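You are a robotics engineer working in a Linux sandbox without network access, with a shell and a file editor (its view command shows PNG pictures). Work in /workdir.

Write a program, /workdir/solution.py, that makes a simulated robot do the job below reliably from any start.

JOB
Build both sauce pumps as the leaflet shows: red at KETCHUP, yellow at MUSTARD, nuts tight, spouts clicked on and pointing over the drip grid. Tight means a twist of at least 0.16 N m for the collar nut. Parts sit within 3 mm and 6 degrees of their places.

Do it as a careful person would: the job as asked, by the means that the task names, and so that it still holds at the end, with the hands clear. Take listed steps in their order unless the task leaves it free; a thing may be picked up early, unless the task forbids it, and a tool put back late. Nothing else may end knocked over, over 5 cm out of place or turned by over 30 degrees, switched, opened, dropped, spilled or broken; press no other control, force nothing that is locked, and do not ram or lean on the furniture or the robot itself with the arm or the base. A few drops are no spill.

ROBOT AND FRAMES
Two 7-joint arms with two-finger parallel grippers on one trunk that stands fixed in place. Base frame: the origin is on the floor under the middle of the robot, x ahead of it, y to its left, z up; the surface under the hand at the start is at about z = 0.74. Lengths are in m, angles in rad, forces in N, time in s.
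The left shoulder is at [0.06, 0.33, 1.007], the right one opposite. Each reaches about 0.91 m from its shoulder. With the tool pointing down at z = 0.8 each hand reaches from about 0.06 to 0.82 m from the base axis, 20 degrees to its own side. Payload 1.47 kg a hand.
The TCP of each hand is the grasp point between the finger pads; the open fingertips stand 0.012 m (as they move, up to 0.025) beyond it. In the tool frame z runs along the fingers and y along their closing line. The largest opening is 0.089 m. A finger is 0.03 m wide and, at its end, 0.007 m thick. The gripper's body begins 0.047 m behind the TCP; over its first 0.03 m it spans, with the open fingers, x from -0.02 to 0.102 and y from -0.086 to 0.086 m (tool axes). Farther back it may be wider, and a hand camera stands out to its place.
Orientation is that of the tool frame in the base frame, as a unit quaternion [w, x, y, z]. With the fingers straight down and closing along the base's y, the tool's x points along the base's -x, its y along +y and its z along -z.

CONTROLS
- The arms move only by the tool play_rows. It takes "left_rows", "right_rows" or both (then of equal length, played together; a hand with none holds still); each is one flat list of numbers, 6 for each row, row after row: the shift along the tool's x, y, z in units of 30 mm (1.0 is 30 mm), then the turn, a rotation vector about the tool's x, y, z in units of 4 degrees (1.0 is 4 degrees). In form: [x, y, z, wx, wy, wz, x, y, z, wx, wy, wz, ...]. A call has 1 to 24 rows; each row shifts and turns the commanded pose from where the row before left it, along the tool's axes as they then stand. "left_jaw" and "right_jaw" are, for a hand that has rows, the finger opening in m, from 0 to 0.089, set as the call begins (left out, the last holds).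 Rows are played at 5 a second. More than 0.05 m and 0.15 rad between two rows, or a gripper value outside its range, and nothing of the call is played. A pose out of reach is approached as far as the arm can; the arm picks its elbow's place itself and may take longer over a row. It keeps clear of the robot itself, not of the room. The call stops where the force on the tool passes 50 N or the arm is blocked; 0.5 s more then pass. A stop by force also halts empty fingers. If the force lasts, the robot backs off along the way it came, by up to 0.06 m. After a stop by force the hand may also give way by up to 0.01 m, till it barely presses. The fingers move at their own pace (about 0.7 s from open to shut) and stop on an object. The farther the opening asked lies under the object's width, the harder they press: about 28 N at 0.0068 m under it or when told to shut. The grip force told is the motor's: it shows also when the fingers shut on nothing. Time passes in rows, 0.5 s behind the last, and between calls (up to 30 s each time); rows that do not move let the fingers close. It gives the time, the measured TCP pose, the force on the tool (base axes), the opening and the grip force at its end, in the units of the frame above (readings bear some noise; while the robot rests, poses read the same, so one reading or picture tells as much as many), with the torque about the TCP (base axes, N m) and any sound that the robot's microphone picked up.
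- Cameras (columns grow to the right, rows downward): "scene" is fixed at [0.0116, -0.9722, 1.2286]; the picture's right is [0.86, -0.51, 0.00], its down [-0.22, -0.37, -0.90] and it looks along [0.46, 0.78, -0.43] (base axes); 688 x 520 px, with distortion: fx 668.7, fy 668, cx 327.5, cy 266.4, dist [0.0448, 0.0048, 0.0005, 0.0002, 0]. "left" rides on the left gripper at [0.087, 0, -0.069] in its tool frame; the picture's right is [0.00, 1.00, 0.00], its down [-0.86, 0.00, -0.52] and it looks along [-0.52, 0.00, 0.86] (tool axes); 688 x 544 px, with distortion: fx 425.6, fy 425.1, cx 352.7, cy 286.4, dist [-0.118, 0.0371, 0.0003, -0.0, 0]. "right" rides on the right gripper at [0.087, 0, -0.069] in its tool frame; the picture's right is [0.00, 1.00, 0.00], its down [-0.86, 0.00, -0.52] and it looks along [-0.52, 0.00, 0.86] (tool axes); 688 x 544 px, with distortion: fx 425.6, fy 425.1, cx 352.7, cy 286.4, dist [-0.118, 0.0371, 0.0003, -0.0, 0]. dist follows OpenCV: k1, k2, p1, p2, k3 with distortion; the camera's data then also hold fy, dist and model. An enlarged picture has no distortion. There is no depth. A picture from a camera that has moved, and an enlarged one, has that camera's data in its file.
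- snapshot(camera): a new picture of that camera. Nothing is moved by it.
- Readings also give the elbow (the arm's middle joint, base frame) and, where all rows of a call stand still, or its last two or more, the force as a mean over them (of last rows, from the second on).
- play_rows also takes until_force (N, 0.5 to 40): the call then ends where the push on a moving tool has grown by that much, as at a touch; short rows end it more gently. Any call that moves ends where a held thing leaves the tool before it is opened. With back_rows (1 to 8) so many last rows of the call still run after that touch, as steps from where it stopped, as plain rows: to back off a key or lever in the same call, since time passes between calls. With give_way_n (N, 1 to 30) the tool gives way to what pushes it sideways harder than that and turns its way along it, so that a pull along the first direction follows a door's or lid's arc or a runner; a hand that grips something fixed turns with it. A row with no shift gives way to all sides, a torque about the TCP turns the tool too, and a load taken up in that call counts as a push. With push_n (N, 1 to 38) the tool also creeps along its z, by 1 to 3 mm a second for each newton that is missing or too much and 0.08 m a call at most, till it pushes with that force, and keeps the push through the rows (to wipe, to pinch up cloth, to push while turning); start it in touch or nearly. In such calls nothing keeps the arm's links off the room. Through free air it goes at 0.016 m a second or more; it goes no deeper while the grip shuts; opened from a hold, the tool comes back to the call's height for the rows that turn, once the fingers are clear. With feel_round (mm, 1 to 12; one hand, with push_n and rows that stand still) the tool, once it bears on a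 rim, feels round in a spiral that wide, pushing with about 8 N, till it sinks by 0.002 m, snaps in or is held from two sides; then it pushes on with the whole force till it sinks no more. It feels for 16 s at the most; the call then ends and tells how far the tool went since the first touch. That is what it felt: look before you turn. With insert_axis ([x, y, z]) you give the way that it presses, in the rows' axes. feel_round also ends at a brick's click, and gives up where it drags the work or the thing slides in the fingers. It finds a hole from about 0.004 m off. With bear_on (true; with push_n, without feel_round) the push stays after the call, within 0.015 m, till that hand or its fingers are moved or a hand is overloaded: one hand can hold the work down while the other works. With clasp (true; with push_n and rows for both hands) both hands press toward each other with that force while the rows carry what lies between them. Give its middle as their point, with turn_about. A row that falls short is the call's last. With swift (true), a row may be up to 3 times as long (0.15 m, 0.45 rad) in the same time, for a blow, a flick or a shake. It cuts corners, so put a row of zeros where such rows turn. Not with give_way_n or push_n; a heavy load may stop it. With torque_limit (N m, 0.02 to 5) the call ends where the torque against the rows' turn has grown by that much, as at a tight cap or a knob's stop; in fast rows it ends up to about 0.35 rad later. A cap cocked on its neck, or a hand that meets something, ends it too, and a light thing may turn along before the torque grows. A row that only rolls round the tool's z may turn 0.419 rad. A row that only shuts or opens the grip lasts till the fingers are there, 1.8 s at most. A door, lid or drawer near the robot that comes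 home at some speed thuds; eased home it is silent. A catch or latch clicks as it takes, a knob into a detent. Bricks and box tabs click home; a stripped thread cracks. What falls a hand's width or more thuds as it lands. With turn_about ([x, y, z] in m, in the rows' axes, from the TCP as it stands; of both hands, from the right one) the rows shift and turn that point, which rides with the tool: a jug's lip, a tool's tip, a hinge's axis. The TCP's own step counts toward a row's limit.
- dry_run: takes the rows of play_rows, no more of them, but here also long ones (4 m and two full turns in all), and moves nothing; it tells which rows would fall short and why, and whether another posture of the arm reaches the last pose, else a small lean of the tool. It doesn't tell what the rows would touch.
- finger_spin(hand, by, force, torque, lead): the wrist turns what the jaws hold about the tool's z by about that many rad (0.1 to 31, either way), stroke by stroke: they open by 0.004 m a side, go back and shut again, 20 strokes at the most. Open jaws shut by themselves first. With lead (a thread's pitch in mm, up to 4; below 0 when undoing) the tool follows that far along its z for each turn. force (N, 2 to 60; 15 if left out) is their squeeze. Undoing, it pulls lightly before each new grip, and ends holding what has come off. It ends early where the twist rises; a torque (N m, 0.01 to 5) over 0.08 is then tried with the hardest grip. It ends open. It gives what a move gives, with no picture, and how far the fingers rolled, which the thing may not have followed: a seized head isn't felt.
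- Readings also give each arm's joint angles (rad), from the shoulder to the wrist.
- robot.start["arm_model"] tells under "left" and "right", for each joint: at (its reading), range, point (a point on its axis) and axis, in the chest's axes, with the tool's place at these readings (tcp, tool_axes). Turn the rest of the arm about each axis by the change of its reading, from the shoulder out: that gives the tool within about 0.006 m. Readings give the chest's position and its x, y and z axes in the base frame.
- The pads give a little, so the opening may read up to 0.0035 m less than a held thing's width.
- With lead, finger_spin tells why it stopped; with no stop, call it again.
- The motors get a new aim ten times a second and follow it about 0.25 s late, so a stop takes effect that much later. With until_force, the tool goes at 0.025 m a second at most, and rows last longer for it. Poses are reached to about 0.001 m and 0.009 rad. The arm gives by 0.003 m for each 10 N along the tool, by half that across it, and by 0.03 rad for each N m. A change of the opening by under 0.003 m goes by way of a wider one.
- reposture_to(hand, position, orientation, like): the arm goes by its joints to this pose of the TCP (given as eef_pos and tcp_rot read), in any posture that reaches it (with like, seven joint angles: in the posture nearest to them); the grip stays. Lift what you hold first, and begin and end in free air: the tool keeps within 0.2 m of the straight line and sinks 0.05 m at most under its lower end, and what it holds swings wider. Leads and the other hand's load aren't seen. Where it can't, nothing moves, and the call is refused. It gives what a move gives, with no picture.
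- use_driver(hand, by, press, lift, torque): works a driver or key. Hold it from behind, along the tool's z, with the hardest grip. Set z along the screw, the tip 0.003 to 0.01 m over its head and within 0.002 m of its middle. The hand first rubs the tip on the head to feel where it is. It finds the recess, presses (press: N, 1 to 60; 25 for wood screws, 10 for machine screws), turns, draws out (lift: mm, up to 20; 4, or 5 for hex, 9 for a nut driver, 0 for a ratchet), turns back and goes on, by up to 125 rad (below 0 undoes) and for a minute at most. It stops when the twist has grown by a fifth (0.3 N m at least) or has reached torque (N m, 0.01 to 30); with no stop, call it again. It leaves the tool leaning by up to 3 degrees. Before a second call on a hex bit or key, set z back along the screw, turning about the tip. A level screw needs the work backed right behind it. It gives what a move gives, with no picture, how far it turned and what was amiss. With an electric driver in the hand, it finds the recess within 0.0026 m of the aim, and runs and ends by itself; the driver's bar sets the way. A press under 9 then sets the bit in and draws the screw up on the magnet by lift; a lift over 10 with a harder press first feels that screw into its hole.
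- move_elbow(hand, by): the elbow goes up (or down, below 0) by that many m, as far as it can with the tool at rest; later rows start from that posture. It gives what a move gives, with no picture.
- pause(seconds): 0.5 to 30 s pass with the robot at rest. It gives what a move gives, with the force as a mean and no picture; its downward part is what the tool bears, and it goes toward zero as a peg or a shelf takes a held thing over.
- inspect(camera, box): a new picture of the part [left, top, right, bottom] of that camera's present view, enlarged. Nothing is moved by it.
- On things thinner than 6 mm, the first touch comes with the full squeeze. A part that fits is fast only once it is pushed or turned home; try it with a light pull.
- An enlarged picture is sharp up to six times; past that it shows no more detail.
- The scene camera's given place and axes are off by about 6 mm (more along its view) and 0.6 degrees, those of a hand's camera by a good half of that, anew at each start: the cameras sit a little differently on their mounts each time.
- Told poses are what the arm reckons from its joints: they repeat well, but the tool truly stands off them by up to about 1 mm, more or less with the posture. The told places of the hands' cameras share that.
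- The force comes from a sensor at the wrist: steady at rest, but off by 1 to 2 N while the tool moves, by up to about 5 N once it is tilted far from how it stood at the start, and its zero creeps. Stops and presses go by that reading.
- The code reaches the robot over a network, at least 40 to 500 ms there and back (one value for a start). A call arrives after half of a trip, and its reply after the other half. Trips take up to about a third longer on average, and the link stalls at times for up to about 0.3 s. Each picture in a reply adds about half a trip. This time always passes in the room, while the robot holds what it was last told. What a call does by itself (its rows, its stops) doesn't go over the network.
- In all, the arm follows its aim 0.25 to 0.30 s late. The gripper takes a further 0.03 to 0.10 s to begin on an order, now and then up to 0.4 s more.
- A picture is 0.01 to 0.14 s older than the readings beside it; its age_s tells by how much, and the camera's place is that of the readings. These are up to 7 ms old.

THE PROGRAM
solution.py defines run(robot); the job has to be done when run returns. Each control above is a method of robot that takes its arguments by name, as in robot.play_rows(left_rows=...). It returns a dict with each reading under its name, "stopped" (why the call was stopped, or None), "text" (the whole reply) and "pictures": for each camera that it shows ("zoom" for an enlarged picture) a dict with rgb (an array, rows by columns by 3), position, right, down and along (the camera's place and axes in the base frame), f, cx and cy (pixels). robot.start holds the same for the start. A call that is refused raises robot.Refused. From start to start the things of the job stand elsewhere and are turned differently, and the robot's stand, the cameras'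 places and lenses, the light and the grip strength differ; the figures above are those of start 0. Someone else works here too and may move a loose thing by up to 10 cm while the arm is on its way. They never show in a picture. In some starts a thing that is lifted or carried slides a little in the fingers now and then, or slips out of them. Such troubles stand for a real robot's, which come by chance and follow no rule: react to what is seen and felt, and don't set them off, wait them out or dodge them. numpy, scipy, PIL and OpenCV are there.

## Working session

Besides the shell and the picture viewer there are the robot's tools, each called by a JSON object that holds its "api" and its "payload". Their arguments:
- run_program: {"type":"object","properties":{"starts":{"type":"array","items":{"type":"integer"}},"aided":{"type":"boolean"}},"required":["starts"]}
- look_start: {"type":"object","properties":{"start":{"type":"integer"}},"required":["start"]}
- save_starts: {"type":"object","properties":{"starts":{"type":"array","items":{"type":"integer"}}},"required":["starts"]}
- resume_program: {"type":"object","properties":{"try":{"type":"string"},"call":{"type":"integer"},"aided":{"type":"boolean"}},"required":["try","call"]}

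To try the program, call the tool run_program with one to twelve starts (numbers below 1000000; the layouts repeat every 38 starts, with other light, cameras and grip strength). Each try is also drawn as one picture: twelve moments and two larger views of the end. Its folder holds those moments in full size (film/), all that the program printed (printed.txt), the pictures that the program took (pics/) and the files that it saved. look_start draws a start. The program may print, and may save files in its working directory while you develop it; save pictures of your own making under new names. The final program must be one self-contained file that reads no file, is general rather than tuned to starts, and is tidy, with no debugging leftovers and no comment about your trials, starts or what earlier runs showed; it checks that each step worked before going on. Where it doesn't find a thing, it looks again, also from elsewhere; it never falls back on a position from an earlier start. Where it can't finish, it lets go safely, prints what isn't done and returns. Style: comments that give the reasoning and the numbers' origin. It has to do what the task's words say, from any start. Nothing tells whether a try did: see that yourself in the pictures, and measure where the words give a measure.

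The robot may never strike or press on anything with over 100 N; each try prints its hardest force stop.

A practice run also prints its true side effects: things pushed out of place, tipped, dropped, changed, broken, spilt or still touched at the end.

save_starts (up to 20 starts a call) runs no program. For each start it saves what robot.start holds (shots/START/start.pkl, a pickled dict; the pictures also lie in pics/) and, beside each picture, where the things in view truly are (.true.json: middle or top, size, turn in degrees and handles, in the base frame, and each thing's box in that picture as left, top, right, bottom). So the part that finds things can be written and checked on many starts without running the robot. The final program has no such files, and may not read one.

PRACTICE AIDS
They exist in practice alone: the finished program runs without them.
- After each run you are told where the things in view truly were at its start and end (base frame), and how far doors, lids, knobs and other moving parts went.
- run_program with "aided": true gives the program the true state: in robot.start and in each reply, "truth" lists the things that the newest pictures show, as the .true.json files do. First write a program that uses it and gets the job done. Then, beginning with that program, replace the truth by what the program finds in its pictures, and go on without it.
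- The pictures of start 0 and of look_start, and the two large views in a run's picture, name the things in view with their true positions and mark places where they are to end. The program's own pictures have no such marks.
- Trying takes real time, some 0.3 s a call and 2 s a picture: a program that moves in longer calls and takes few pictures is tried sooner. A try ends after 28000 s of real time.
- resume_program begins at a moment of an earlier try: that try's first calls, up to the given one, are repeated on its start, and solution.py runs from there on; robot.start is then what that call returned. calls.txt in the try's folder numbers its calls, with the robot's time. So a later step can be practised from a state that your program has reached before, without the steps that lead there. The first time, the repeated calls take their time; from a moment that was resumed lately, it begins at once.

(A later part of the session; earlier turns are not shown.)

{"api": "run_program", "payload": {"starts": [60,65,63,62,7,11,16,17]}}

```text
start 60: the program ran to its end; ended at 2402 s after 1208 calls; force stops 4, the hardest at 76 N; side effects: none; picture: runs/039_start60/film.png
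truly, at the start (base frame, m): sauce pump stand middle [0.646, -0.201, 0.773], turned -92.0 degrees; drip grid middle [0.498, -0.485, 0.753], turned -90.0 degrees; red sauce jar middle [0.729, 0.174, 0.794], turned -90.0 degrees; pump lid middle [0.73, 0.054, 0.755], turned -90.0 degrees; pump cylinder middle [0.788, -0.063, 0.796], turned -63.0 degrees; valve ball middle [0.79, -0.118, 0.748], turned -47.0 degrees; return spring middle [0.507, -0.033, 0.767], turned -3.0 degrees; red-tipped plunger middle [0.634, 0.141, 0.794], turned -90.0 degrees; portion ring middle [0.48, 0.134, 0.751], turned 125.0 degrees; yellow sauce jar middle [0.725, -0.545, 0.794], turned -90.0 degrees; pump lid middle [0.725, -0.425, 0.755], turned -90.0 degrees; pump cylinder middle [0.81, -0.51, 0.796], turned 87.0 degrees; valve ball middle [0.442, -0.45, 0.748], turned 59.0 degrees; return spring middle [0.446, -0.304, 0.767], turned 97.0 degrees; yellow-tipped plunger middle [0.63, -0.512, 0.794], turned -90.0 degrees; portion ring middle [0.532, -0.683, 0.747], turned 118.0 degrees
truly, at the end (base frame, m): sauce pump stand middle [0.646, -0.201, 0.773], turned -92.0 degrees; drip grid middle [0.587, -0.198, 0.757], turned -92.0 degrees; red sauce jar middle [0.679, -0.143, 0.798], turned 23.0 degrees; pump lid middle [0.59, -0.164, 0.841], turned -27.0 degrees; pump cylinder middle [0.675, -0.263, 0.827], turned -109.0 degrees; red-tipped plunger middle [0.481, -0.197, 0.768], turned 143.0 degrees; portion ring middle [0.414, -0.087, 0.747], turned 46.0 degrees; yellow sauce jar middle [0.675, -0.262, 0.798], turned 10.0 degrees; pump lid middle [0.675, -0.263, 0.852], turned -67.0 degrees; pump cylinder middle [0.554, -0.176, 0.815], turned -120.0 degrees; yellow-tipped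 plunger middle [0.675, -0.263, 0.882], turned -106.0 degrees; portion ring middle [0.675, -0.263, 0.895], turned 162.0 degrees; collar nut middle [0.513, -0.188, 0.786], turned 103.0 degrees; red spout middle [0.493, -0.042, 0.755], turned -72.0 degrees; collar nut middle [0.675, -0.263, 0.879], turned -59.0 degrees; yellow spout middle [0.565, -0.427, 0.759], turned -180.0 degrees
jar of the red pump: the red jar slipped out of the fingers
spout of the red pump: the red spout is not on its seat
spout of the red pump: the right hand was stopped: stopped (right hand): the force on the tool passed its limit at 66 N (the readings are from after the stop); the commanded pose is now the measured one
spout of the red pump: the right hand was stopped: stopped in row 3 (right hand): the force on the tool passed its limit at 73 N (the readings are from after the stop); the commanded pose is now the measured one
spout of the red pump: the right hand was stopped: stopped in row 3 (right hand): the force on the tool passed its limit at 76 N (the readings are from after the stop); the commanded pose is now the measured one
spout of the red pump: the right hand was stopped: stopped in row 4 (right hand): the force on the tool passed its limit at 76 N (the readings are from after the stop); the commanded pose is now the measured one
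spout of the red pump: the red spout is not where it was seen
spout of the red pump: the fingers met something at the red spout
Stopped: gave up on the spout of the red pump.  Not done: spout (red pump), spout (yellow pump).

start 65: the program ran to its end; ended at 3659 s after 1876 calls; force stops 0; side effects: sauce lid red on the floor; picture: runs/039_start65/film.png
truly, at the start (base frame, m): sauce pump stand middle [0.713, -0.163, 0.773], turned -90.0 degrees; drip grid middle [0.491, -0.457, 0.753], turned -94.0 degrees; red sauce jar middle [0.717, 0.199, 0.794], turned -85.0 degrees; pump lid middle [0.729, 0.08, 0.755], turned -85.0 degrees; pump cylinder middle [0.687, 0.322, 0.796], turned 35.0 degrees; valve ball middle [0.452, -0.112, 0.748], turned 15.0 degrees; return spring middle [0.458, 0.197, 0.771], turned 135.0 degrees; red-tipped plunger middle [0.626, 0.157, 0.794], turned -85.0 degrees; portion ring middle [0.655, 0.033, 0.751], turned 125.0 degrees; yellow sauce jar middle [0.725, -0.495, 0.794], turned -90.0 degrees; pump lid middle [0.725, -0.375, 0.755], turned -90.0 degrees; pump cylinder middle [0.431, -0.322, 0.796], turned 72.0 degrees; valve ball middle [0.502, -0.24, 0.748], turned 167.0 degrees; return spring middle [0.445, -0.233, 0.767], turned 121.0 degrees; yellow-tipped plunger middle [0.63, -0.462, 0.794], turned -90.0 degrees; portion ring middle [0.859, -0.462, 0.747], turned 16.0 degrees
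truly, at the end (base frame, m): sauce pump stand middle [0.713, -0.163, 0.773], turned -90.0 degrees; drip grid middle [0.655, -0.162, 0.757], turned -91.0 degrees; red sauce jar middle [0.743, -0.102, 0.798], turned -68.0 degrees; pump lid middle [0.593, -1.03, 0.011], turned 49.0 degrees; pump cylinder middle [0.4, -0.122, 0.756], turned 65.0 degrees; red-tipped plunger middle [0.488, -0.117, 0.764], turned -87.0 degrees; portion ring middle [0.742, -0.224, 0.895], turned 18.0 degrees; yellow sauce jar middle [0.744, -0.223, 0.798], turned -109.0 degrees; pump lid middle [0.744, -0.223, 0.852], turned -81.0 degrees; pump cylinder middle [0.743, -0.223, 0.827], turned 45.0 degrees; yellow-tipped plunger middle [0.743, -0.224, 0.882], turned -103.0 degrees; portion ring middle [0.469, -0.119, 0.762], turned 94.0 degrees; collar nut middle [0.451, -0.119, 0.762], turned -94.0 degrees; red spout middle [0.544, -0.149, 0.761], turned 77.0 degrees; collar nut middle [0.743, -0.223, 0.879], turned 136.0 degrees; yellow spout middle [0.565, -0.377, 0.759], turned -180.0 degrees
ring of the red pump: the plunger is not where it was seen
ring of the red pump: the plunger is not where it was seen
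spout of the red pump: the plunger is not where it was seen
spout of the red pump: the red spout slipped out of the fingers
spout of the red pump: no spout stands ready
spout of the red pump: no spout stands ready
Stopped: gave up on the spout of the red pump.  Not done: spout (red pump), spout (yellow pump).

start 63: the program ran to its end; ended at 3710 s after 1804 calls; force stops 1, the hardest at 51 N; side effects: none; picture: runs/039_start63/film.png
truly, at the start (base frame, m): sauce pump stand middle [0.633, -0.051, 0.773], turned -14.0 degrees; drip grid middle [0.498, -0.335, 0.753], turned -90.0 degrees; red sauce jar middle [0.751, 0.373, 0.794], turned -127.0 degrees; pump lid middle [0.731, 0.237, 0.755], turned -93.0 degrees; pump cylinder middle [0.495, 0.236, 0.8], turned -93.0 degrees; valve ball middle [0.456, 0.063, 0.748], turned 78.0 degrees; return spring middle [0.815, 0.04, 0.767], turned 97.0 degrees; red-tipped plunger middle [0.64, 0.329, 0.794], turned -93.0 degrees; portion ring middle [0.597, 0.374, 0.751], turned 44.0 degrees; yellow sauce jar middle [0.725, -0.395, 0.794], turned -90.0 degrees; pump lid middle [0.725, -0.275, 0.755], turned -90.0 degrees; pump cylinder middle [0.684, -0.483, 0.796], turned 72.0 degrees; valve ball middle [0.603, -0.314, 0.752], turned -170.0 degrees; return spring middle [0.458, -0.124, 0.767], turned -71.0 degrees; yellow-tipped plunger middle [0.63, -0.362, 0.794], turned -90.0 degrees; portion ring middle [0.435, -0.23, 0.747], turned -89.0 degrees
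truly, at the end (base frame, m): sauce pump stand middle [0.633, -0.052, 0.773], turned -14.0 degrees; drip grid middle [0.617, -0.109, 0.757], turned -14.0 degrees; red sauce jar middle [0.583, -0.008, 0.798], turned 121.0 degrees; pump lid middle [0.583, -0.008, 0.852], turned -113.0 degrees; pump cylinder middle [0.621, 0.213, 0.781], turned -53.0 degrees; red-tipped plunger middle [0.583, -0.007, 0.882], turned -157.0 degrees; portion ring middle [0.583, -0.007, 0.895], turned 0.0 degrees; yellow sauce jar middle [0.7, -0.038, 0.798], turned 9.0 degrees; pump lid middle [0.616, 0.224, 0.784], turned -145.0 degrees; pump cylinder middle [0.583, -0.008, 0.827], turned 86.0 degrees; yellow-tipped plunger middle [0.641, 0.163, 0.769], turned -66.0 degrees; portion ring middle [0.652, 0.135, 0.762], turned 4.0 degrees; collar nut middle [0.583, -0.008, 0.879], turned -159.0 degrees; red spout middle [0.575, -0.042, 0.935], turned -14.0 degrees; collar nut middle [0.639, 0.167, 0.769], turned -49.0 degrees; yellow spout middle [0.657, 0.106, 0.793], turned -160.0 degrees
spout of the yellow pump: the plunger is not where it was seen
spout of the yellow pump: the yellow spout slipped out of the fingers
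spout of the yellow pump: no spout stands ready
spout of the yellow pump: no spout stands ready
Stopped: gave up on the spout of the yellow pump.  Not done: spout (yellow pump).

start 62: the program ran to its end; ended at 1809 s after 1003 calls; force stops 0; side effects: none; picture: runs/039_start62/film.png
truly, at the start (base frame, m): sauce pump stand middle [0.581, -0.062, 0.773], turned 177.0 degrees; drip grid middle [0.398, -0.385, 0.753], turned -90.0 degrees; red sauce jar middle [0.622, 0.254, 0.794], turned -90.0 degrees; pump lid middle [0.622, 0.134, 0.755], turned -90.0 degrees; pump cylinder middle [0.378, 0.211, 0.8], turned 137.0 degrees; valve ball middle [0.389, 0.351, 0.748], turned -154.0 degrees; return spring middle [0.672, 0.405, 0.767], turned -124.0 degrees; red-tipped plunger middle [0.527, 0.22, 0.794], turned -90.0 degrees; portion ring middle [0.375, 0.131, 0.751], turned -78.0 degrees; yellow sauce jar middle [0.625, -0.445, 0.794], turned -90.0 degrees; pump lid middle [0.625, -0.325, 0.755], turned -90.0 degrees; pump cylinder middle [0.84, -0.471, 0.796], turned 111.0 degrees; valve ball middle [0.691, -0.233, 0.748], turned -10.0 degrees; return spring middle [0.446, -0.233, 0.767], turned 33.0 degrees; yellow-tipped plunger middle [0.53, -0.412, 0.794], turned -90.0 degrees; portion ring middle [0.521, -0.23, 0.747], turned -151.0 degrees
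truly, at the end (base frame, m): sauce pump stand middle [0.581, -0.062, 0.773], turned 177.0 degrees; drip grid middle [0.585, -0.003, 0.757], turned -3.0 degrees; red sauce jar middle [0.641, -0.095, 0.798], turned -53.0 degrees; pump lid middle [0.521, -0.088, 0.852], turned -127.0 degrees; pump cylinder middle [0.52, -0.089, 0.827], turned 60.0 degrees; red-tipped plunger middle [0.64, -0.096, 0.882], turned -139.0 degrees; portion ring middle [0.52, -0.089, 0.895], turned -126.0 degrees; yellow sauce jar middle [0.521, -0.088, 0.798], turned -56.0 degrees; pump lid middle [0.641, -0.096, 0.852], turned -69.0 degrees; pump cylinder middle [0.64, -0.096, 0.827], turned 126.0 degrees; yellow-tipped plunger middle [0.519, -0.089, 0.882], turned -93.0 degrees; portion ring middle [0.64, -0.096, 0.895], turned -33.0 degrees; collar nut middle [0.52, -0.089, 0.879], turned -128.0 degrees; red spout middle [0.641, -0.061, 0.935], turned 177.0 degrees; collar nut middle [0.64, -0.096, 0.879], turned 12.0 degrees; yellow spout middle [0.521, -0.053, 0.935], turned 177.0 degrees
plunger of the red pump: the red plunger does not go in
nut of the yellow pump: the nut is not where it was seen
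Both pumps are built.

start 7: the program ran to its end; ended at 1556 s after 954 calls; force stops 0; side effects: none; picture: runs/039_start7/film.png
truly, at the start (base frame, m): sauce pump stand middle [0.561, -0.004, 0.773], turned -99.0 degrees; drip grid middle [0.443, -0.296, 0.753], turned -90.0 degrees; red sauce jar middle [0.651, 0.351, 0.794], turned -88.0 degrees; pump lid middle [0.655, 0.231, 0.755], turned -88.0 degrees; pump cylinder middle [0.462, 0.232, 0.8], turned 54.0 degrees; valve ball middle [0.537, 0.466, 0.748], turned 120.0 degrees; return spring middle [0.594, 0.545, 0.767], turned 50.0 degrees; red-tipped plunger middle [0.557, 0.315, 0.794], turned -88.0 degrees; portion ring middle [0.4, 0.185, 0.751], turned -17.0 degrees; yellow sauce jar middle [0.67, -0.358, 0.794], turned -90.0 degrees; pump lid middle [0.67, -0.238, 0.755], turned -90.0 degrees; pump cylinder middle [0.779, -0.257, 0.796], turned -176.0 degrees; valve ball middle [0.561, -0.18, 0.752], turned 133.0 degrees; return spring middle [0.704, -0.085, 0.767], turned -23.0 degrees; yellow-tipped plunger middle [0.575, -0.324, 0.794], turned -90.0 degrees; portion ring middle [0.615, -0.524, 0.747], turned -64.0 degrees
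truly, at the end (base frame, m): sauce pump stand middle [0.561, -0.004, 0.773], turned -99.0 degrees; drip grid middle [0.503, 0.005, 0.757], turned -99.0 degrees; red sauce jar middle [0.6, 0.051, 0.798], turned -112.0 degrees; pump lid middle [0.601, 0.05, 0.852], turned -96.0 degrees; portion ring middle [0.4, 0.185, 0.751], turned -17.0 degrees; yellow sauce jar middle [0.582, -0.068, 0.798], turned -54.0 degrees; pump lid middle [0.582, -0.068, 0.852], turned -99.0 degrees; pump cylinder middle [0.582, -0.068, 0.827], turned -155.0 degrees; valve ball middle [0.562, -0.18, 0.752], turned 133.0 degrees; return spring middle [0.704, -0.085, 0.767], turned -23.0 degrees; yellow-tipped plunger middle [0.576, -0.324, 0.794], turned -90.0 degrees; portion ring middle [0.615, -0.524, 0.747], turned -64.0 degrees; collar nut middle [0.457, 0.383, 0.753], turned 68.0 degrees; red spout middle [0.539, 0.216, 0.759], turned 170.0 degrees; collar nut middle [0.51, -0.381, 0.753], turned -90.0 degrees; yellow spout middle [0.511, -0.238, 0.759], turned 180.0 degrees
ball of the yellow pump: the fingers met something at the ball
ball of the yellow pump: the fingers met something at the ball
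ball of the yellow pump: the fingers met something at the ball
ball of the yellow pump: the fingers met something at the ball
ball of the yellow pump: the fingers met something at the ball
ball of the yellow pump: no ball stands ready
Stopped: gave up on the ball of the yellow pump.  Not done: ball (yellow pump), spring (red pump), spring (yellow pump), plunger (red pump), plunger (yellow pump), nut (red pump), tight nut (red pump), nut (yellow pump), tight nut (yellow pump), ring (red pump), ring (yellow pump), spout (red pump), spout (yellow pump).

start 11: the program ran to its end; ended at 1522 s after 912 calls; force stops 0; side effects: none; picture: runs/039_start11/film.png
truly, at the start (base frame, m): sauce pump stand middle [0.589, -0.201, 0.773], turned -88.0 degrees; drip grid middle [0.448, -0.485, 0.753], turned -90.0 degrees; red sauce jar middle [0.696, 0.149, 0.794], turned -92.0 degrees; pump lid middle [0.692, 0.029, 0.755], turned -92.0 degrees; pump cylinder middle [0.634, 0.273, 0.796], turned -101.0 degrees; valve ball middle [0.429, -0.113, 0.748], turned -28.0 degrees; return spring middle [0.72, -0.086, 0.767], turned 100.0 degrees; red-tipped plunger middle [0.6, 0.119, 0.794], turned -92.0 degrees; portion ring middle [0.441, -0.165, 0.747], turned 141.0 degrees; yellow sauce jar middle [0.675, -0.545, 0.794], turned -90.0 degrees; pump lid middle [0.675, -0.425, 0.755], turned -90.0 degrees; pump cylinder middle [0.455, -0.674, 0.796], turned -57.0 degrees; valve ball middle [0.528, -0.561, 0.752], turned -133.0 degrees; return spring middle [0.393, -0.305, 0.767], turned 66.0 degrees; yellow-tipped plunger middle [0.58, -0.512, 0.794], turned -90.0 degrees; portion ring middle [0.538, -0.66, 0.747], turned -150.0 degrees
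truly, at the end (base frame, m): sauce pump stand middle [0.589, -0.201, 0.773], turned -88.0 degrees; drip grid middle [0.529, -0.204, 0.757], turned -88.0 degrees; red sauce jar middle [0.618, -0.14, 0.798], turned -47.0 degrees; pump lid middle [0.617, -0.14, 0.852], turned -110.0 degrees; pump cylinder middle [0.618, -0.141, 0.827], turned 126.0 degrees; red-tipped plunger middle [0.618, -0.141, 0.882], turned 151.0 degrees; portion ring middle [0.618, -0.141, 0.895], turned 128.0 degrees; yellow sauce jar middle [0.622, -0.26, 0.798], turned -63.0 degrees; pump lid middle [0.622, -0.26, 0.852], turned -77.0 degrees; pump cylinder middle [0.622, -0.26, 0.827], turned -98.0 degrees; yellow-tipped plunger middle [0.623, -0.26, 0.882], turned -162.0 degrees; portion ring middle [0.623, -0.261, 0.895], turned -102.0 degrees; collar nut middle [0.618, -0.141, 0.879], turned -128.0 degrees; red spout middle [0.583, -0.142, 0.935], turned -89.0 degrees; collar nut middle [0.622, -0.26, 0.879], turned 48.0 degrees; yellow spout middle [0.587, -0.261, 0.935], turned -88.0 degrees
nut of the yellow pump: the fingers did not close on the nut
nut of the yellow pump: the nut is not where it was seen
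Both pumps are built.

start 16: the program ran to its end; ended at 2332 s after 1389 calls; force stops 1, the hardest at 52 N; side effects: none; picture: runs/039_start16/film.png
truly, at the start (base frame, m): sauce pump stand middle [0.671, -0.138, 0.773], turned 174.0 degrees; drip grid middle [0.498, -0.385, 0.753], turned -90.0 degrees; red sauce jar middle [0.704, 0.242, 0.794], turned -91.0 degrees; pump lid middle [0.701, 0.122, 0.755], turned -91.0 degrees; pump cylinder middle [0.663, 0.404, 0.796], turned 105.0 degrees; valve ball middle [0.751, 0.017, 0.748], turned -179.0 degrees; return spring middle [0.561, 0.379, 0.767], turned 105.0 degrees; red-tipped plunger middle [0.608, 0.211, 0.794], turned -91.0 degrees; portion ring middle [0.486, 0.263, 0.751], turned 173.0 degrees; yellow sauce jar middle [0.725, -0.445, 0.794], turned -90.0 degrees; pump lid middle [0.725, -0.325, 0.755], turned -90.0 degrees; pump cylinder middle [0.625, -0.535, 0.796], turned -10.0 degrees; valve ball middle [0.574, -0.437, 0.752], turned -113.0 degrees; return spring middle [0.419, -0.13, 0.767], turned 28.0 degrees; yellow-tipped plunger middle [0.63, -0.412, 0.794], turned -90.0 degrees; portion ring middle [0.493, -0.208, 0.747], turned 65.0 degrees
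truly, at the end (base frame, m): sauce pump stand middle [0.671, -0.138, 0.773], turned 174.0 degrees; drip grid middle [0.676, -0.08, 0.757], turned -6.0 degrees; red sauce jar middle [0.728, -0.173, 0.798], turned 136.0 degrees; pump lid middle [0.768, -0.301, 0.767], turned 85.0 degrees; pump cylinder middle [0.609, -0.161, 0.827], turned 53.0 degrees; red-tipped plunger middle [0.751, -0.395, 0.761], turned 15.0 degrees; yellow sauce jar middle [0.609, -0.162, 0.798], turned -34.0 degrees; pump lid middle [0.609, -0.161, 0.852], turned -61.0 degrees; pump cylinder middle [0.724, -0.31, 0.767], turned -161.0 degrees; yellow-tipped plunger middle [0.609, -0.16, 0.882], turned -69.0 degrees; portion ring middle [0.609, -0.161, 0.895], turned 141.0 degrees; collar nut middle [0.74, -0.359, 0.766], turned 18.0 degrees; red spout middle [0.71, -0.339, 0.779], turned 35.0 degrees; collar nut middle [0.609, -0.161, 0.879], turned 162.0 degrees; yellow spout middle [0.566, -0.327, 0.759], turned 180.0 degrees
jar of the red pump: the fingers did not close on the red jar
jar of the red pump: the red jar is not where it was seen
spout of the red pump: the plunger is not where it was seen
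spout of the red pump: the red spout slipped out of the fingers
spout of the red pump: the red spout slipped out of the fingers
spout of the red pump: the plunger is not where it was seen
spout of the red pump: the plunger is not where it was seen
spout of the red pump: the plunger is not where it was seen
spout of the red pump: the fingers met something at the red spout
Stopped: gave up on the spout of the red pump.  Not done: spout (red pump), spout (yellow pump).

start 17: the program ran to its end; ended at 1407 s after 858 calls; force stops 0; side effects: none; picture: runs/039_start17/film.png
truly, at the start (base frame, m): sauce pump stand middle [0.68, -0.133, 0.773], turned 0.0 degrees; drip grid middle [0.485, -0.417, 0.753], turned -91.0 degrees; red sauce jar middle [0.717, 0.172, 0.794], turned -94.0 degrees; pump lid middle [0.71, 0.052, 0.755], turned -94.0 degrees; pump cylinder middle [0.611, 0.306, 0.796], turned -1.0 degrees; valve ball middle [0.476, 0.172, 0.752], turned -76.0 degrees; return spring middle [0.507, 0.087, 0.771], turned 177.0 degrees; red-tipped plunger middle [0.62, 0.144, 0.794], turned -94.0 degrees; portion ring middle [0.904, 0.21, 0.747], turned 52.0 degrees; yellow sauce jar middle [0.634, -0.665, 0.79], turned 13.0 degrees; pump lid middle [0.721, -0.352, 0.755], turned 44.0 degrees; pump cylinder middle [0.748, -0.486, 0.8], turned 176.0 degrees; valve ball middle [0.484, -0.221, 0.748], turned 30.0 degrees; return spring middle [0.462, -0.096, 0.767], turned 17.0 degrees; yellow-tipped plunger middle [0.616, -0.447, 0.794], turned -91.0 degrees; portion ring middle [0.462, -0.169, 0.747], turned 13.0 degrees
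truly, at the end (base frame, m): sauce pump stand middle [0.68, -0.133, 0.773], turned 0.0 degrees; drip grid middle [0.68, -0.192, 0.757], turned 0.0 degrees; red sauce jar middle [0.622, -0.102, 0.798], turned -84.0 degrees; pump lid middle [0.743, -0.101, 0.852], turned -114.0 degrees; pump cylinder middle [0.623, -0.102, 0.827], turned -76.0 degrees; return spring middle [0.623, -0.102, 0.804], turned 130.0 degrees; red-tipped plunger middle [0.623, -0.102, 0.882], turned -153.0 degrees; portion ring middle [0.744, -0.102, 0.895], turned 22.0 degrees; yellow sauce jar middle [0.742, -0.102, 0.798], turned 22.0 degrees; pump lid middle [0.623, -0.102, 0.852], turned 68.0 degrees; pump cylinder middle [0.743, -0.101, 0.827], turned 138.0 degrees; yellow-tipped plunger middle [0.743, -0.102, 0.882], turned -134.0 degrees; portion ring middle [0.623, -0.102, 0.895], turned -16.0 degrees; collar nut middle [0.743, -0.101, 0.879], turned -47.0 degrees; red spout middle [0.623, -0.137, 0.935], turned 0.0 degrees; collar nut middle [0.623, -0.102, 0.879], turned -46.0 degrees
Both pumps are built.
```

```bash
cd /workdir; grep -v "^    c" runs/039_start60/log.txt | awk '/STEP ring red/{f=1} f' | head -40 | cut -c1-200
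```

```text
STEP ring red c943 cpu 342 wall 2319
ROUTE ring [480.2 133.9 744.0 y-0.0 t0.0] right [7.1 0.0 29.3 y0.0 t8.6] cost 0.59 opening 0.034
  measure red plunger c946 share 0.90 red [680.4 -142.1 832.0 y-91.9 t0.0] moved [1.2 1.1 0. ] 
  measure ring c950 share 0.91 blue [480.9 133.0 744.0 y-0.0 t0.0] moved [ 0.7 -0.8 -0. ] 
  ref ring c955 share 0.94
  held ring c965 share 0.96 foot [-0.  -0.1  0.7] turn [ 0. -0.  0.] fit  dead 
  above [680.4 -141.9 945.7 y13.0 t0.2] 
  depth left -0.9 after 0 [1.3 0.5]
  measure ring c974 share 0.76 blue [679.7 -142.7 888.5 y-91.9 t0.0] moved [-0.7 -0.6  0. ] 
  seat True [-0.7 -0.6  0. ] well [ 1.6 -0.3] 0.0
STEP ring yellow c974 cpu 347 wall 2382
ROUTE ring [532.0 -683.2 740.0 y0.0 t0.0] right [0.0 0.0 27.4 y0.0 t0.0] cost 0.02 opening 0.034
  measure yellow plunger c977 share 0.89 yellow [676.3 -263.7 832.0 y-91.9 t0.0] moved [ 1.3 -0.6  0. ] 
  measure ring c981 share 0.81 blue [532.3 -683.1 740.0 y0.0 t0.0] moved [ 0.3  0.1 -0. ] 
  ref ring c986 share 0.96
  held ring c995 share 0.80 foot [ 0.1 -0.6  0.2] turn [-0. -0.  0.] fit  dead 
  above [676.3 -263.4 946.1 y13.1 t0.1] 
  depth left -0.7 after 0 [ 0.4 -0. ]
  measure ring c1004 share 0.81 blue [675.6 -263.2 888.5 y-91.9 t0.0] moved [-0.7  0.5 -0. ] 
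  seat True [-0.7  0.5 -0. ] well [ 1.5 -0.8] 0.0
STEP spout red c1004 cpu 349 wall 2432
ROUTE red spout [511.8 52.8 744.0 y20.6 t0.0] right [0.0 0.0 30.8 y154.2 t0.0] cost 0.95 opening 0.046
  measure red plunger c1008 share 0.98 red [679.6 -142.2 832.0 y-91.9 t0.0] moved [-0.8 -0.1  0. ] 
  measure red spout c1012 share 0.76 red [512.7 51.6 744.0 y25.5 t0.0] moved [ 0.9 -1.1 -0. ] 
  ref red spout c1017 share 0.65
  held red spout c1025 share 0.86 foot [ 1.2 -0.4  0.1] turn [0.1 0.  0. ] fit  dead 
  above [679.2 -142.4 945.6 y178.1 t0.2] 
  caught 11.9 [ 0.5 -0.2] [-0.1 -0.2  2.7] [-6. 12.]
  depth left 0.1 after 1 [-0.1  1.2]
  measure red spout c1036 share 0.99 red [679.3 -142.8 920.0 y-174.4 t0.0] moved [-0.3 -0.6 -0. ] 
  seat True [-0.3 -0.6 -0. ] well [ 1.3 -0.4] 7.5
  measure red spout c1039 share 0.97 red [680.0 -142.9 920.0 y-174.5 t0.0] moved [ 0.3 -0.7 -0. ] 
  seat True [ 0.3 -0.7 -0. ] well [ 1.9 -0.5] 7.3
SETBACK the red spout is not on its seat
SEARCH [1043, 1046, 1049, 1052, 1055, 1058, 1061, 1064, 1069, 1072, 1075, 1078, 1081, 1084, 1087, 1090] 16
   spout 0.48/0.32 0.34/0.35 0.39/0.24 0.00/0.31 0.00/0.25
found red spout [711.1 488.3 740.0 y-170.1 t0.0] 
  examined spout c1102 0.22 red spout [703.2 476.4 767.0 y-178.7 t67.1] -0.39 
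  suspects spout 0.39 [646.0, -146.0, 933.0] -0.03 [648.0, -153.0, 860.0] -0.06 [650.0, -236.0, 890.0] -0.09 [625.0, -240.0, 829.0] -0.09 [546.0, -154.0, 756.0]
  examined spout c1115 0.59 red spout [678.9 -140.9 919.1 y-174.0 t4.7] 1.00 
```

```bash
cd /workdir; for s in 65 63 16; do echo == $s; grep -v "^    c" runs/039_start$s/log.txt | awk '/STEP ring red/{f=1} f' | head -48 | cut -c1-170; done
```

```text
== 65
STEP ring red c746 cpu 110 wall 1712
ROUTE ring [654.0 32.9 744.0 y0.0 t0.0] right [-1.1 0.0 31.4 y0.0 t25.8] cost 2.87 opening 0.034
  measure red plunger c749 share 0.12 None [749.2 -108.6 832.0 y-90.6 t0.0] moved [ 6.  -5.3  0. ] 
  measure ring c754 share 0.95 blue [653.9 32.6 744.0 y0.0 t0.0] moved [-0.1 -0.3 -0. ] 
  ref ring c759 share 0.97
  measure red plunger c767 share 0.18 None [748.6 -109.2 832.0 y-90.6 t0.0] moved [ 5.3 -5.8 -0. ] 
SETBACK the plunger is not where it was seen
  held ring c771 share 0.90 foot [0.4 0.7 0.1] turn [ 0.3 -0.2  0.1] fit  dead 
SEARCH [780, 783, 786, 789, 792, 795, 798, 801, 806, 809, 812, 815, 818, 821, 824, 827] 16
ROUTE ring [857.8 -460.9 740.0 y-0.0 t0.0] right [-1.1 0.0 31.4 y0.0 t25.8] cost 1.83 opening 0.034
  measure red plunger c831 share 0.19 None [750.2 -107.3 832.0 y-90.6 t0.0] moved [ 7. -4.  0.] 
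  measure ring c836 share 0.95 blue [857.9 -461.1 740.0 y-0.0 t0.0] moved [ 0.1 -0.2  0. ] 
  ref ring c841 share 0.85
  measure red plunger c849 share 0.16 None [748.2 -109.5 832.0 y-90.6 t0.0] moved [ 4.9 -6.2  0. ] 
SETBACK the plunger is not where it was seen
  held ring c853 share 0.91 foot [-0.1  0.2 -1.7] turn [0. 0. 0.] fit  dead 
SEARCH [862, 865, 868, 871, 874, 877, 880, 883, 887, 890, 893, 896, 899, 902, 905, 908] 16
ROUTE ring [588.7 -80.0 740.0 y135.0 t0.0] right [3.0 0.0 30.7 y0.0 t17.2] cost 1.70 opening 0.034
  measure red plunger c912 share 0.89 red [745.0 -100.2 832.0 y-90.6 t0.0] moved [1.8 3.1 0. ] 
  measure ring c916 share 0.93 blue [588.8 -79.9 740.0 y135.0 t0.0] moved [ 0.   0.1 -0. ] 
  ref ring c921 share 0.97
  held ring c929 share 0.99 foot [-1.2  0.4  0. ] turn [ 0.2 -0.2 -0.1] fit  dead 
  above [744.9 -100.7 946.4 y14.5 t0.3] 
  depth left -0.3 after 0 [1.2 0.1]
  measure ring c938 share 0.82 blue [742.2 -102.0 888.5 y-90.6 t0.0] moved [-2.8 -1.7  0. ] 
  seat True [-2.8 -1.7  0. ] well [-0.9  0.7] 0.0
STEP ring yellow c938 cpu 135 wall 1992
ROUTE ring [589.9 -119.8 740.0 y150.0 t0.0] right [3.0 0.0 30.7 y0.0 t17.2] cost 1.05 opening 0.034
  measure yellow plunger c941 share 0.91 yellow [743.0 -223.3 832.0 y-90.6 t0.0] moved [ 1.1 -1.2  0. ] 
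  measure ring c945 share 0.99 blue [590.1 -119.8 740.0 y150.0 t0.0] moved [ 0.2  0.  -0. ] 
  ref ring c950 share 0.80
  held ring c958 share 0.61 foot [-0.1  0.5  2.2] turn [ 0.1  0.  -0.1] fit  dead 
  above [743.2 -223.7 945.9 y14.3 t0.3] 
  depth left 1.9 after 0 [ 0.4 -0.2]
  measure ring c968 share 0.85 blue [741.5 -223.2 888.5 y-90.6 t0.0] moved [-1.6  0.1  0. ] 
  seat True [-1.6  0.1  0. ] well [-0.5 -0.6] 0.0
STEP spout red c968 cpu 138 wall 2050
ROUTE red spout [564.8 102.4 744.0 y-84.6 t0.0] right [1.6 -0.0 34.1 y180.0 t17.2] cost 1.21 opening 0.046
  measure red plunger c971 share 0.97 red [742.1 -101.7 832.0 y-90.6 t0.0] moved [-2.9 -1.5  0. ] 
  measure red spout c975 share 0.97 red [565.0 102.6 744.0 y-84.6 t0.0] moved [ 0.2  0.2 -0. ] 
  ref red spout c980 share 0.96
  held red spout c988 share 0.98 foot [-0.2  0.3  2.2] turn [ 0.   0.1 -0.1] fit  dead 
  above [742.8 -102.2 945.7 y179.6 t0.1] 
  caught 3.3 [ 0.7 -0.6] [ 0.4 -0.1  3.2] [-18.   7.]
  caught 2.3 [-1.2  0.3] [0.2 0.  2.4] [ 7. -3.]
  caught 2.3 [-0.9  0.6] [0.7 0.4 2.7] [2. 6.]
  caught 2.3 [-0.1  0.5] [-0.1  0.4  3.3] [  6. -22.]
  caught 2.4 [-0.7 -0.7] [-0.1 -0.1  3.6] [-0.  6.]
== 63
STEP ring red c712 cpu 146 wall 1603
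ROUTE ring [597.9 374.4 744.0 y-0.0 t0.0] left [0.0 0.0 27.4 y0.0 t0.0] cost 0.15 opening 0.034
  measure red plunger c716 share 0.94 red [585.8 -7.9 832.0 y-14.3 t0.0] moved [ 4.1 -1.   0. ] 
  measure ring c720 share 0.85 blue [598.6 374.3 744.0 y-0.0 t0.0] moved [ 0.7 -0.1  0. ] 
  ref ring c725 share 0.81
  held ring c734 share 0.84 foot [0.2 0.3 0.2] turn [ 0. -0. -0.] fit  dead 
  above [585.5 -8.1 946.3 y-29.4 t0.2] 
  depth left -0.1 after 0 [ 0.3 -0.4]
  measure ring c743 share 0.77 blue [583.0 -8.2 888.5 y-14.3 t0.0] moved [-2.8 -0.2  0. ] 
  seat True [-2.8 -0.2  0. ] well [ 0.5 -0.8] 0.0
STEP ring yellow c743 cpu 150 wall 1650
ROUTE ring [434.2 -229.6 740.0 y-0.0 t0.0] right [-3.0 0.0 30.7 y0.0 t17.2] cost 1.54 opening 0.034
  measure yellow plunger c748 share 0.89 yellow [700.6 -34.6 832.0 y-14.3 t0.0] moved [2.3 3.1 0. ] 
  measure ring c752 share 0.75 blue [434.4 -229.6 740.0 y-0.0 t0.0] moved [ 0.2 -0.  -0. ] 
  ref ring c757 share 0.56
  held ring c767 share 0.98 foot [ 0.5 -0.5 -0. ] turn [0.2 0.1 0.2] fit  dead 
  above [700.8 -34.8 946.6 y-134.2 t0.1] 
  depth left -0.4 after 0 [1.1 0.6]
  measure ring c776 share 0.75 blue [698.5 -37.0 888.5 y-14.3 t0.0] moved [-2.  -2.4  0. ] 
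  seat True [-2.  -2.4  0. ] well [-0.2 -0. ] 0.0
STEP spout red c776 cpu 154 wall 1706
ROUTE red spout [589.6 224.5 744.0 y-103.6 t0.0] left [0.0 0.0 39.8 y0.0 t0.0] cost 0.66 opening 0.046
  measure red plunger c781 share 0.88 red [582.8 -7.4 832.0 y-14.3 t0.0] moved [-3.   0.5  0. ] 
  measure red spout c784 share 0.85 red [590.0 224.6 744.0 y-103.6 t0.0] moved [ 0.5  0.2 -0. ] 
  ref red spout c789 share 0.95
  held red spout c797 share 0.93 foot [-0.1  0.   0.2] turn [ 0.  0. -0.] fit  dead 
  above [582.6 -7.3 946.1 y-104.3 t0.1] 
  depth left 0.5 after 0 [ 0.3 -0.3]
  measure red spout c805 share 0.86 red [582.8 -7.5 920.0 y-104.1 t0.0] moved [-0.1 -0.1 -0. ] 
  seat True [-0.1 -0.1 -0. ] well [ 0.3 -0.1] 0.2
STEP spout yellow c805 cpu 157 wall 1748
ROUTE yellow spout [564.0 -312.4 744.0 y90.1 t0.0] right [1.4 -0.7 34.1 y154.2 t17.2] cost 1.45 opening 0.046
  measure yellow plunger c809 share 0.89 yellow [699.4 -36.1 832.0 y-14.3 t0.0] moved [-1.1 -1.5  0. ] 
  measure yellow spout c813 share 0.89 yellow [564.2 -312.6 744.0 y89.8 t0.0] moved [ 0.2 -0.3 -0. ] 
  ref yellow spout c818 share 0.73
  held yellow spout c828 share 0.84 foot [-0.1 -0.1  2.3] turn [-0.2 -0.1  0.5] fit  dead 
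  above [699.5 -35.8 946.2 y-104.3 t0.2] 
  caught 3.6 [-0.1  0.3] [-0.1  1.   3.3] [  6. -41.]
  caught 2.5 [-0.5 -1.3] [-0.1  0.2  2.4] [-10.  -7.]
  caught 2.6 [-1.  -2.2] [ 0.  -0.5  2.8] [-34. -19.]
  caught 2.6 [-1.8 -2.2] [ 0.7 -0.1  3. ] [-38.   6.]
  caught 2.6 [-2.8 -1.9] [-0.3 -0.1  3.3] [-13.  15.]
  caught 2.3 [-3.5 -1.1] [-0.3  0.1  3.1] [-4. 10.]
  caught 2.3 [-2.9 -0.5] [0.4 0.3 3.5] [-28.   2.]
  caught 2.4 [-2.9  0.4] [-0.2  0.6  3.3] [10. -4.]
  caught 2.4 [-2.1  0. ] [0.6 0.  3.3] [-25.   2.]
  caught 2.3 [-3.4 -0.2] [ 0.2 -0.3  3.4] [-15.   7.]
  caught 2.3 [-3.6  0.4] [0.1 0.6 3.6] [-10. -18.]
== 16
STEP ring red c786 cpu 131 wall 1550
ROUTE ring [486.3 262.0 744.0 y-0.0 t0.0] right [3.0 0.0 30.7 y0.0 t17.2] cost 0.80 opening 0.034
  measure red plunger c790 share 0.93 red [729.5 -175.3 832.0 y174.0 t0.0] moved [-0.  -0.3  0. ] 
  measure ring c794 share 0.89 blue [485.7 262.3 744.0 y-0.0 t0.0] moved [-0.6  0.3  0. ] 
  ref ring c799 share 0.77
  held ring c810 share 0.97 foot [-0.1 -0.   0.8] turn [ 0. -0.  0.] fit  dead 
  above [729.5 -175.8 945.9 y9.1 t0.1] 
  depth left -0.4 after 0 [0.6 0.3]
  measure ring c818 share 0.77 blue [730.4 -175.1 888.5 y174.0 t0.0] moved [ 0.9  0.2 -0. ] 
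  seat True [ 0.9  0.2 -0. ] well [1.1 0.2] 0.0
STEP ring yellow c818 cpu 135 wall 1590
ROUTE ring [492.1 -208.5 740.0 y0.0 t0.0] right [0.0 0.0 27.4 y0.0 t0.0] cost 0.24 opening 0.034
  measure yellow plunger c821 share 0.92 yellow [611.2 -162.1 832.0 y174.0 t0.0] moved [ 2.7 -0.9  0. ] 
  measure ring c825 share 0.77 blue [492.1 -207.8 740.0 y0.0 t0.0] moved [-0.   0.6 -0. ] 
  ref ring c830 share 0.87
  held ring c836 share 0.97 foot [-0.2  0.4  0.3] turn [-0.1 -0.  -0. ] fit  dead 
  above [611.1 -162.4 946.1 y24.0 t0.1] 
  depth left -0.2 after 0 [0.5 0.1]
  measure ring c845 share 0.72 blue [611.6 -161.7 888.5 y174.0 t0.0] moved [0.4 0.4 0. ] 
  seat True [0.4 0.4 0. ] well [1.6 1.1] 0.0
STEP spout red c845 cpu 137 wall 1626
ROUTE red spout [542.3 163.0 744.0 y-91.3 t0.0] right [4.8 2.3 34.9 y-154.2 t25.8] cost 2.48 opening 0.046
  measure red plunger c850 share 0.91 red [729.6 -174.8 832.0 y174.0 t0.0] moved [0.1 0.6 0. ] 
  measure red spout c853 share 0.97 red [541.9 163.1 744.0 y-91.4 t0.0] moved [-0.4  0.1 -0. ] 
  ref red spout c858 share 0.89
  held red spout c868 share 0.93 foot [-0.5 -0.1  3.2] turn [ 0.   0.1 -0.7] fit  dead 
  above [729.1 -174.6 945.7 y84.1 t0.1] 
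  caught 2.9 [-0.   0.1] [-0.5 -0.1  3.5] [-26. -11.]
  caught 2.9 [-0.5 -0.5] [0.1 0.  3.3] [-6. -7.]
  caught 2.9 [-1.8 -0.8] [ 0.  -0.2  3.4] [ -8. -10.]
  caught 3.1 [-1.1 -2.4] [0.2 0.6 3.3] [-16.  -7.]
  caught 3.1 [-2.3 -2.6] [0.  0.2 3.9] [-4. -4.]
  caught 3.0 [-3.4 -1.9] [-0.6 -0.2  3.6] [-10.  -4.]
  caught 3.1 [-2.9 -0.4] [0.1 0.3 3.4] [-9. -0.]
  caught 3.0 [-2.9 -3.4] [-0.2  0.9  3.5] [-11. -12.]
  caught 3.1 [-3.1 -3.3] [0.  0.4 4.2] [-16. -19.]
  caught 3.0 [-3.6 -3.4] [-0.5  0.6  3.1] [-22.  -7.]
  caught 2.7 [-3.8 -1.9] [0.2 0.1 3.3] [-13.  -8.]
  caught 2.9 [-3.1 -2.7] [-0.3  0.3  4.1] [-14.  -9.]
  measure red plunger c911 share 0.48 None [722.1 -179.2 832.0 y174.0 t0.0] moved [-7.5 -4.4 -0. ] 
SETBACK the plunger is not where it was seen
SETBACK the red spout slipped out of the fingers
SEARCH [917, 920, 923, 926, 929, 932, 935, 938, 943, 946, 949, 952, 955, 958, 961, 964] 16
   spout 0.40/0.42 0.37/0.44 0.37/0.29 0.36/0.27 0.33/0.28
  suspects spout 0.41 [696.0, -164.0, 933.0] 0.01 [689.0, -167.0, 878.0] -0.03 [646.0, -159.0, 889.0] -0.07 [650.0, -164.0, 884.0] -0.07 [720.0, -144.0, 881.0]
  examined spout c977 0.66 red spout [727.6 -171.5 920.3 y166.9 t0.0] 1.00 
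RELAY red spout [727.6 -171.5 920.3 y166.9 t0.0] -> [730.0 -340.0 744.0 y-90.0 t0.0] right [1.6 -0.0 34.1 y180.0 t17.2] 2.77
  measure red spout c980 share 0.99 red [727.3 -171.5 920.3 y166.1 t0.0] moved [-0.3  0.1 -0. ] 
```

```bash
cd /workdir; awk '/STEP spout yellow/{f=1} f' runs/039_start63/log.txt | head -48 | cut -c1-220
```

```text
STEP spout yellow c805 cpu 157 wall 1748
ROUTE yellow spout [564.0 -312.4 744.0 y90.1 t0.0] right [1.4 -0.7 34.1 y154.2 t17.2] cost 1.45 opening 0.046
    c806 1415.2 l repo  [269.5 579.6 1130.4 y51.6 t0.3] w45.5 f [-0.2 -0.9  0.9] mz-0.02 q3=-0.0 q7=0.0
    c807 1418.2 r repo  [687.4 -51.9 999.4 y49.9 t17.2] w33.9 f [-0.8  0.2  0.5] mz-0.02 q3=0.0 q7=-0.6
  measure yellow plunger c809 share 0.89 yellow [699.4 -36.1 832.0 y-14.3 t0.0] moved [-1.1 -1.5  0. ] 
    c810 1424.8 r repo  [573.1 -294.1 900.4 y-115.3 t17.4] w33.9 f [-0.6  0.7  0.2] mz0.03 q3=-0.0 q7=2.3
    c811 1426.1 r play rows=3 [573.2 -293.4 839.7 y-115.5 t17.3] w33.9 f [-0.7 -0.1  0.4] mz0.02 q3=-0.0 q7=2.3
  measure yellow spout c813 share 0.89 yellow [564.2 -312.6 744.0 y89.8 t0.0] moved [ 0.2 -0.3 -0. ] 
    c814 1429.0 r play rows=2 jaw=0.046 [564.9 -310.8 811.4 y-116.0 t17.3] w46.1 f [-0.6  0.3 -0.3] mz0.03 q3=-0.0 q7=2.3
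    c815 1431.2 r play rows=8 force=4.0 [565.1 -311.1 778.2 y-116.0 t17.3] w46.1 f [-1.   0.4  0.3] mz0.04 q3=-0.0 q7=2.4
    c816 1432.9 r play rows=4 jaw=0.0 [565.1 -311.0 778.4 y-116.0 t17.3] w33.6 f [-0.9  0.5  0.2] mz0.03 q3=-0.0 q7=2.4
  ref yellow spout c818 share 0.73
    c819 1435.6 r play rows=2 [564.6 -310.8 813.0 y-116.0 t17.3] w33.6 f [-1.3  0.5  0. ] mz0.04 q3=-0.0 q7=2.3
    c820 1436.8 r play rows=2 [565.1 -310.9 828.3 y-116.0 t17.3] w33.6 f [-0.8  0.4 -0.1] mz0.03 q3=-0.0 q7=2.3
    c821 1438.7 r repo  [630.3 -227.4 827.9 y-61.6 t7.5] w33.6 f [-0.7  0.3  0.2] mz0.01 q3=-0.0 q7=1.4
    c822 1440.1 r play rows=3 [629.6 -227.2 888.0 y-61.8 t7.5] w33.6 f [-1.   0.4 -0.3] mz0.02 q3=-0.0 q7=1.4
    c823 1442.0 r repo  [674.8 -134.2 888.2 y-6.8 t6.4] w33.6 f [-0.8  0.2  0.1] mz-0.01 q3=0.0 q7=0.4
    c824 1443.8 r play rows=5 [674.7 -134.6 1008.7 y-6.8 t6.4] w33.6 f [-0.1  0.4  0.1] mz0.00 q3=0.0 q7=0.4
    c825 1445.7 r repo  [698.6 -37.2 1008.1 y50.0 t17.3] w33.6 f [-0.9  0.1  0.3] mz-0.02 q3=0.0 q7=-0.5
    c826 1446.9 r play rows=2 [698.4 -37.0 980.4 y49.9 t17.3] w33.6 f [-0.7  0.2  0. ] mz-0.02 q3=0.0 q7=-0.5
  held yellow spout c828 share 0.84 foot [-0.1 -0.1  2.3] turn [-0.2 -0.1  0.5] fit  dead 
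    c829 1449.6 r play rows=2 [698.5 -37.2 978.3 y49.4 t17.2] w33.6 f [-0.5  0.1  0.3] mz0.00 q3=0.0 q7=-0.5
  above [699.5 -35.8 946.2 y-104.3 t0.2] 
    c830 1451.0 r play rows=4 [698.5 -37.2 978.3 y49.4 t17.2] w33.6 f [-0.3 -0.2  0.2] mz0.01 q3=0.0 q7=-0.5
    c831 1456.8 r play rows=24 force=3.0 [699.0 -36.7 955.7 y49.4 t17.2] w33.6 f [-0.7  0.   1.2] mz-0.02 q3=0.0 q7=-0.5 stopped in row 24 (right hand): the force on the tool changed by as much as was asked; the commande
    c832 1458.4 r play rows=5 [698.4 -37.2 955.4 y49.4 t17.4] w33.6 f [-0.4  0.8  3.5] mz-0.03 q3=0.0 q7=-0.5
  caught 3.6 [-0.1  0.3] [-0.1  1.   3.3] [  6. -41.]
    c833 1460.3 r play rows=6 [698.3 -38.8 960.9 y49.4 t17.3] w33.6 f [-0.5  0.4  0.2] mz-0.02 q3=0.0 q7=-0.5
    c834 1462.8 r play rows=17 force=3.0 [698.1 -38.6 954.6 y49.5 t17.3] w33.6 f [-0.4  1.1  0.3] mz-0.02 q3=0.0 q7=-0.5 heard: snap stopped in row 9 (right hand): the force on the tool changed by as much as was asked; t
    c835 1464.4 r play rows=5 [698.0 -38.8 954.5 y49.4 t17.3] w33.6 f [-0.6  0.6  2.6] mz-0.02 q3=0.0 q7=-0.5
  caught 2.5 [-0.5 -1.3] [-0.1  0.2  2.4] [-10.  -7.]
    c836 1466.3 r play rows=6 [697.4 -39.5 960.6 y49.4 t17.4] w33.6 f [-0.2  1.3  0.4] mz-0.04 q3=0.0 q7=-0.5
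    c837 1468.9 r play rows=16 force=3.0 [697.5 -39.7 954.7 y49.4 t17.3] w33.6 f [-0.1  1.2  1. ] mz-0.01 q3=0.0 q7=-0.5 stopped in row 10 (right hand): the force on the tool changed by as much as was asked; the commande
    c838 1470.6 r play rows=5 [697.5 -39.7 954.6 y49.4 t17.3] w33.6 f [-0.2  0.8  3.2] mz-0.02 q3=0.0 q7=-0.5
  caught 2.6 [-1.  -2.2] [ 0.  -0.5  2.8] [-34. -19.]
    c839 1472.4 r play rows=6 [697.0 -39.8 959.7 y49.4 t17.2] w33.6 f [-1.2  0.6  0.3] mz-0.06 q3=0.0 q7=-0.5
    c840 1474.8 r play rows=16 force=3.0 [696.7 -39.6 954.7 y49.4 t17.3] w33.6 f [-1.   0.3  1.2] mz-0.04 q3=0.0 q7=-0.5 stopped in row 9 (right hand): the force on the tool changed by as much as was asked; the commanded
    c841 1476.5 r play rows=5 [696.7 -39.7 954.6 y49.4 t17.3] w33.6 f [-0.5  0.5  3.3] mz-0.03 q3=0.0 q7=-0.5
  caught 2.6 [-1.8 -2.2] [ 0.7 -0.1  3. ] [-38.   6.]
    c842 1478.3 r play rows=6 [695.6 -39.2 959.3 y49.4 t17.3] w33.6 f [-0.4  0.5 -0.3] mz-0.05 q3=0.0 q7=-0.5
    c843 1480.8 r play rows=16 force=3.0 [695.7 -39.3 954.7 y49.4 t17.3] w33.6 f [-1.1  0.4  1.4] mz-0.05 q3=0.0 q7=-0.5 stopped in row 9 (right hand): the force on the tool changed by as much as was asked; the commanded
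    c844 1482.4 r play rows=5 [695.7 -39.4 954.6 y49.4 t17.3] w33.6 f [-0.7  0.4  3. ] mz-0.03 q3=0.0 q7=-0.5
  caught 2.6 [-2.8 -1.9] [-0.3 -0.1  3.3] [-13.  15.]
    c845 1484.3 r play rows=6 [695.2 -38.4 960.1 y49.4 t17.2] w33.6 f [-0.4  0.   0. ] mz-0.03 q3=0.0 q7=-0.5
    c846 1486.7 r play rows=16 force=3.0 [695.1 -38.6 954.4 y49.4 t17.2] w33.6 f [-0.8  0.5  1.2] mz-0.04 q3=0.0 q7=-0.5 stopped in row 9 (right hand): the force on the tool changed by as much as was asked; the commanded
    c847 1488.3 r play rows=5 [695.0 -38.6 954.4 y49.4 t17.3] w33.6 f [-0.7  0.1  3.1] mz-0.02 q3=0.0 q7=-0.5
  caught 2.3 [-3.5 -1.1] [-0.3  0.1  3.1] [-4. 10.]
    c848 1490.2 r play rows=6 [695.6 -37.7 960.1 y49.4 t17.1] w33.6 f [-0.8  0.  -0.2] mz-0.03 q3=0.0 q7=-0.5
```

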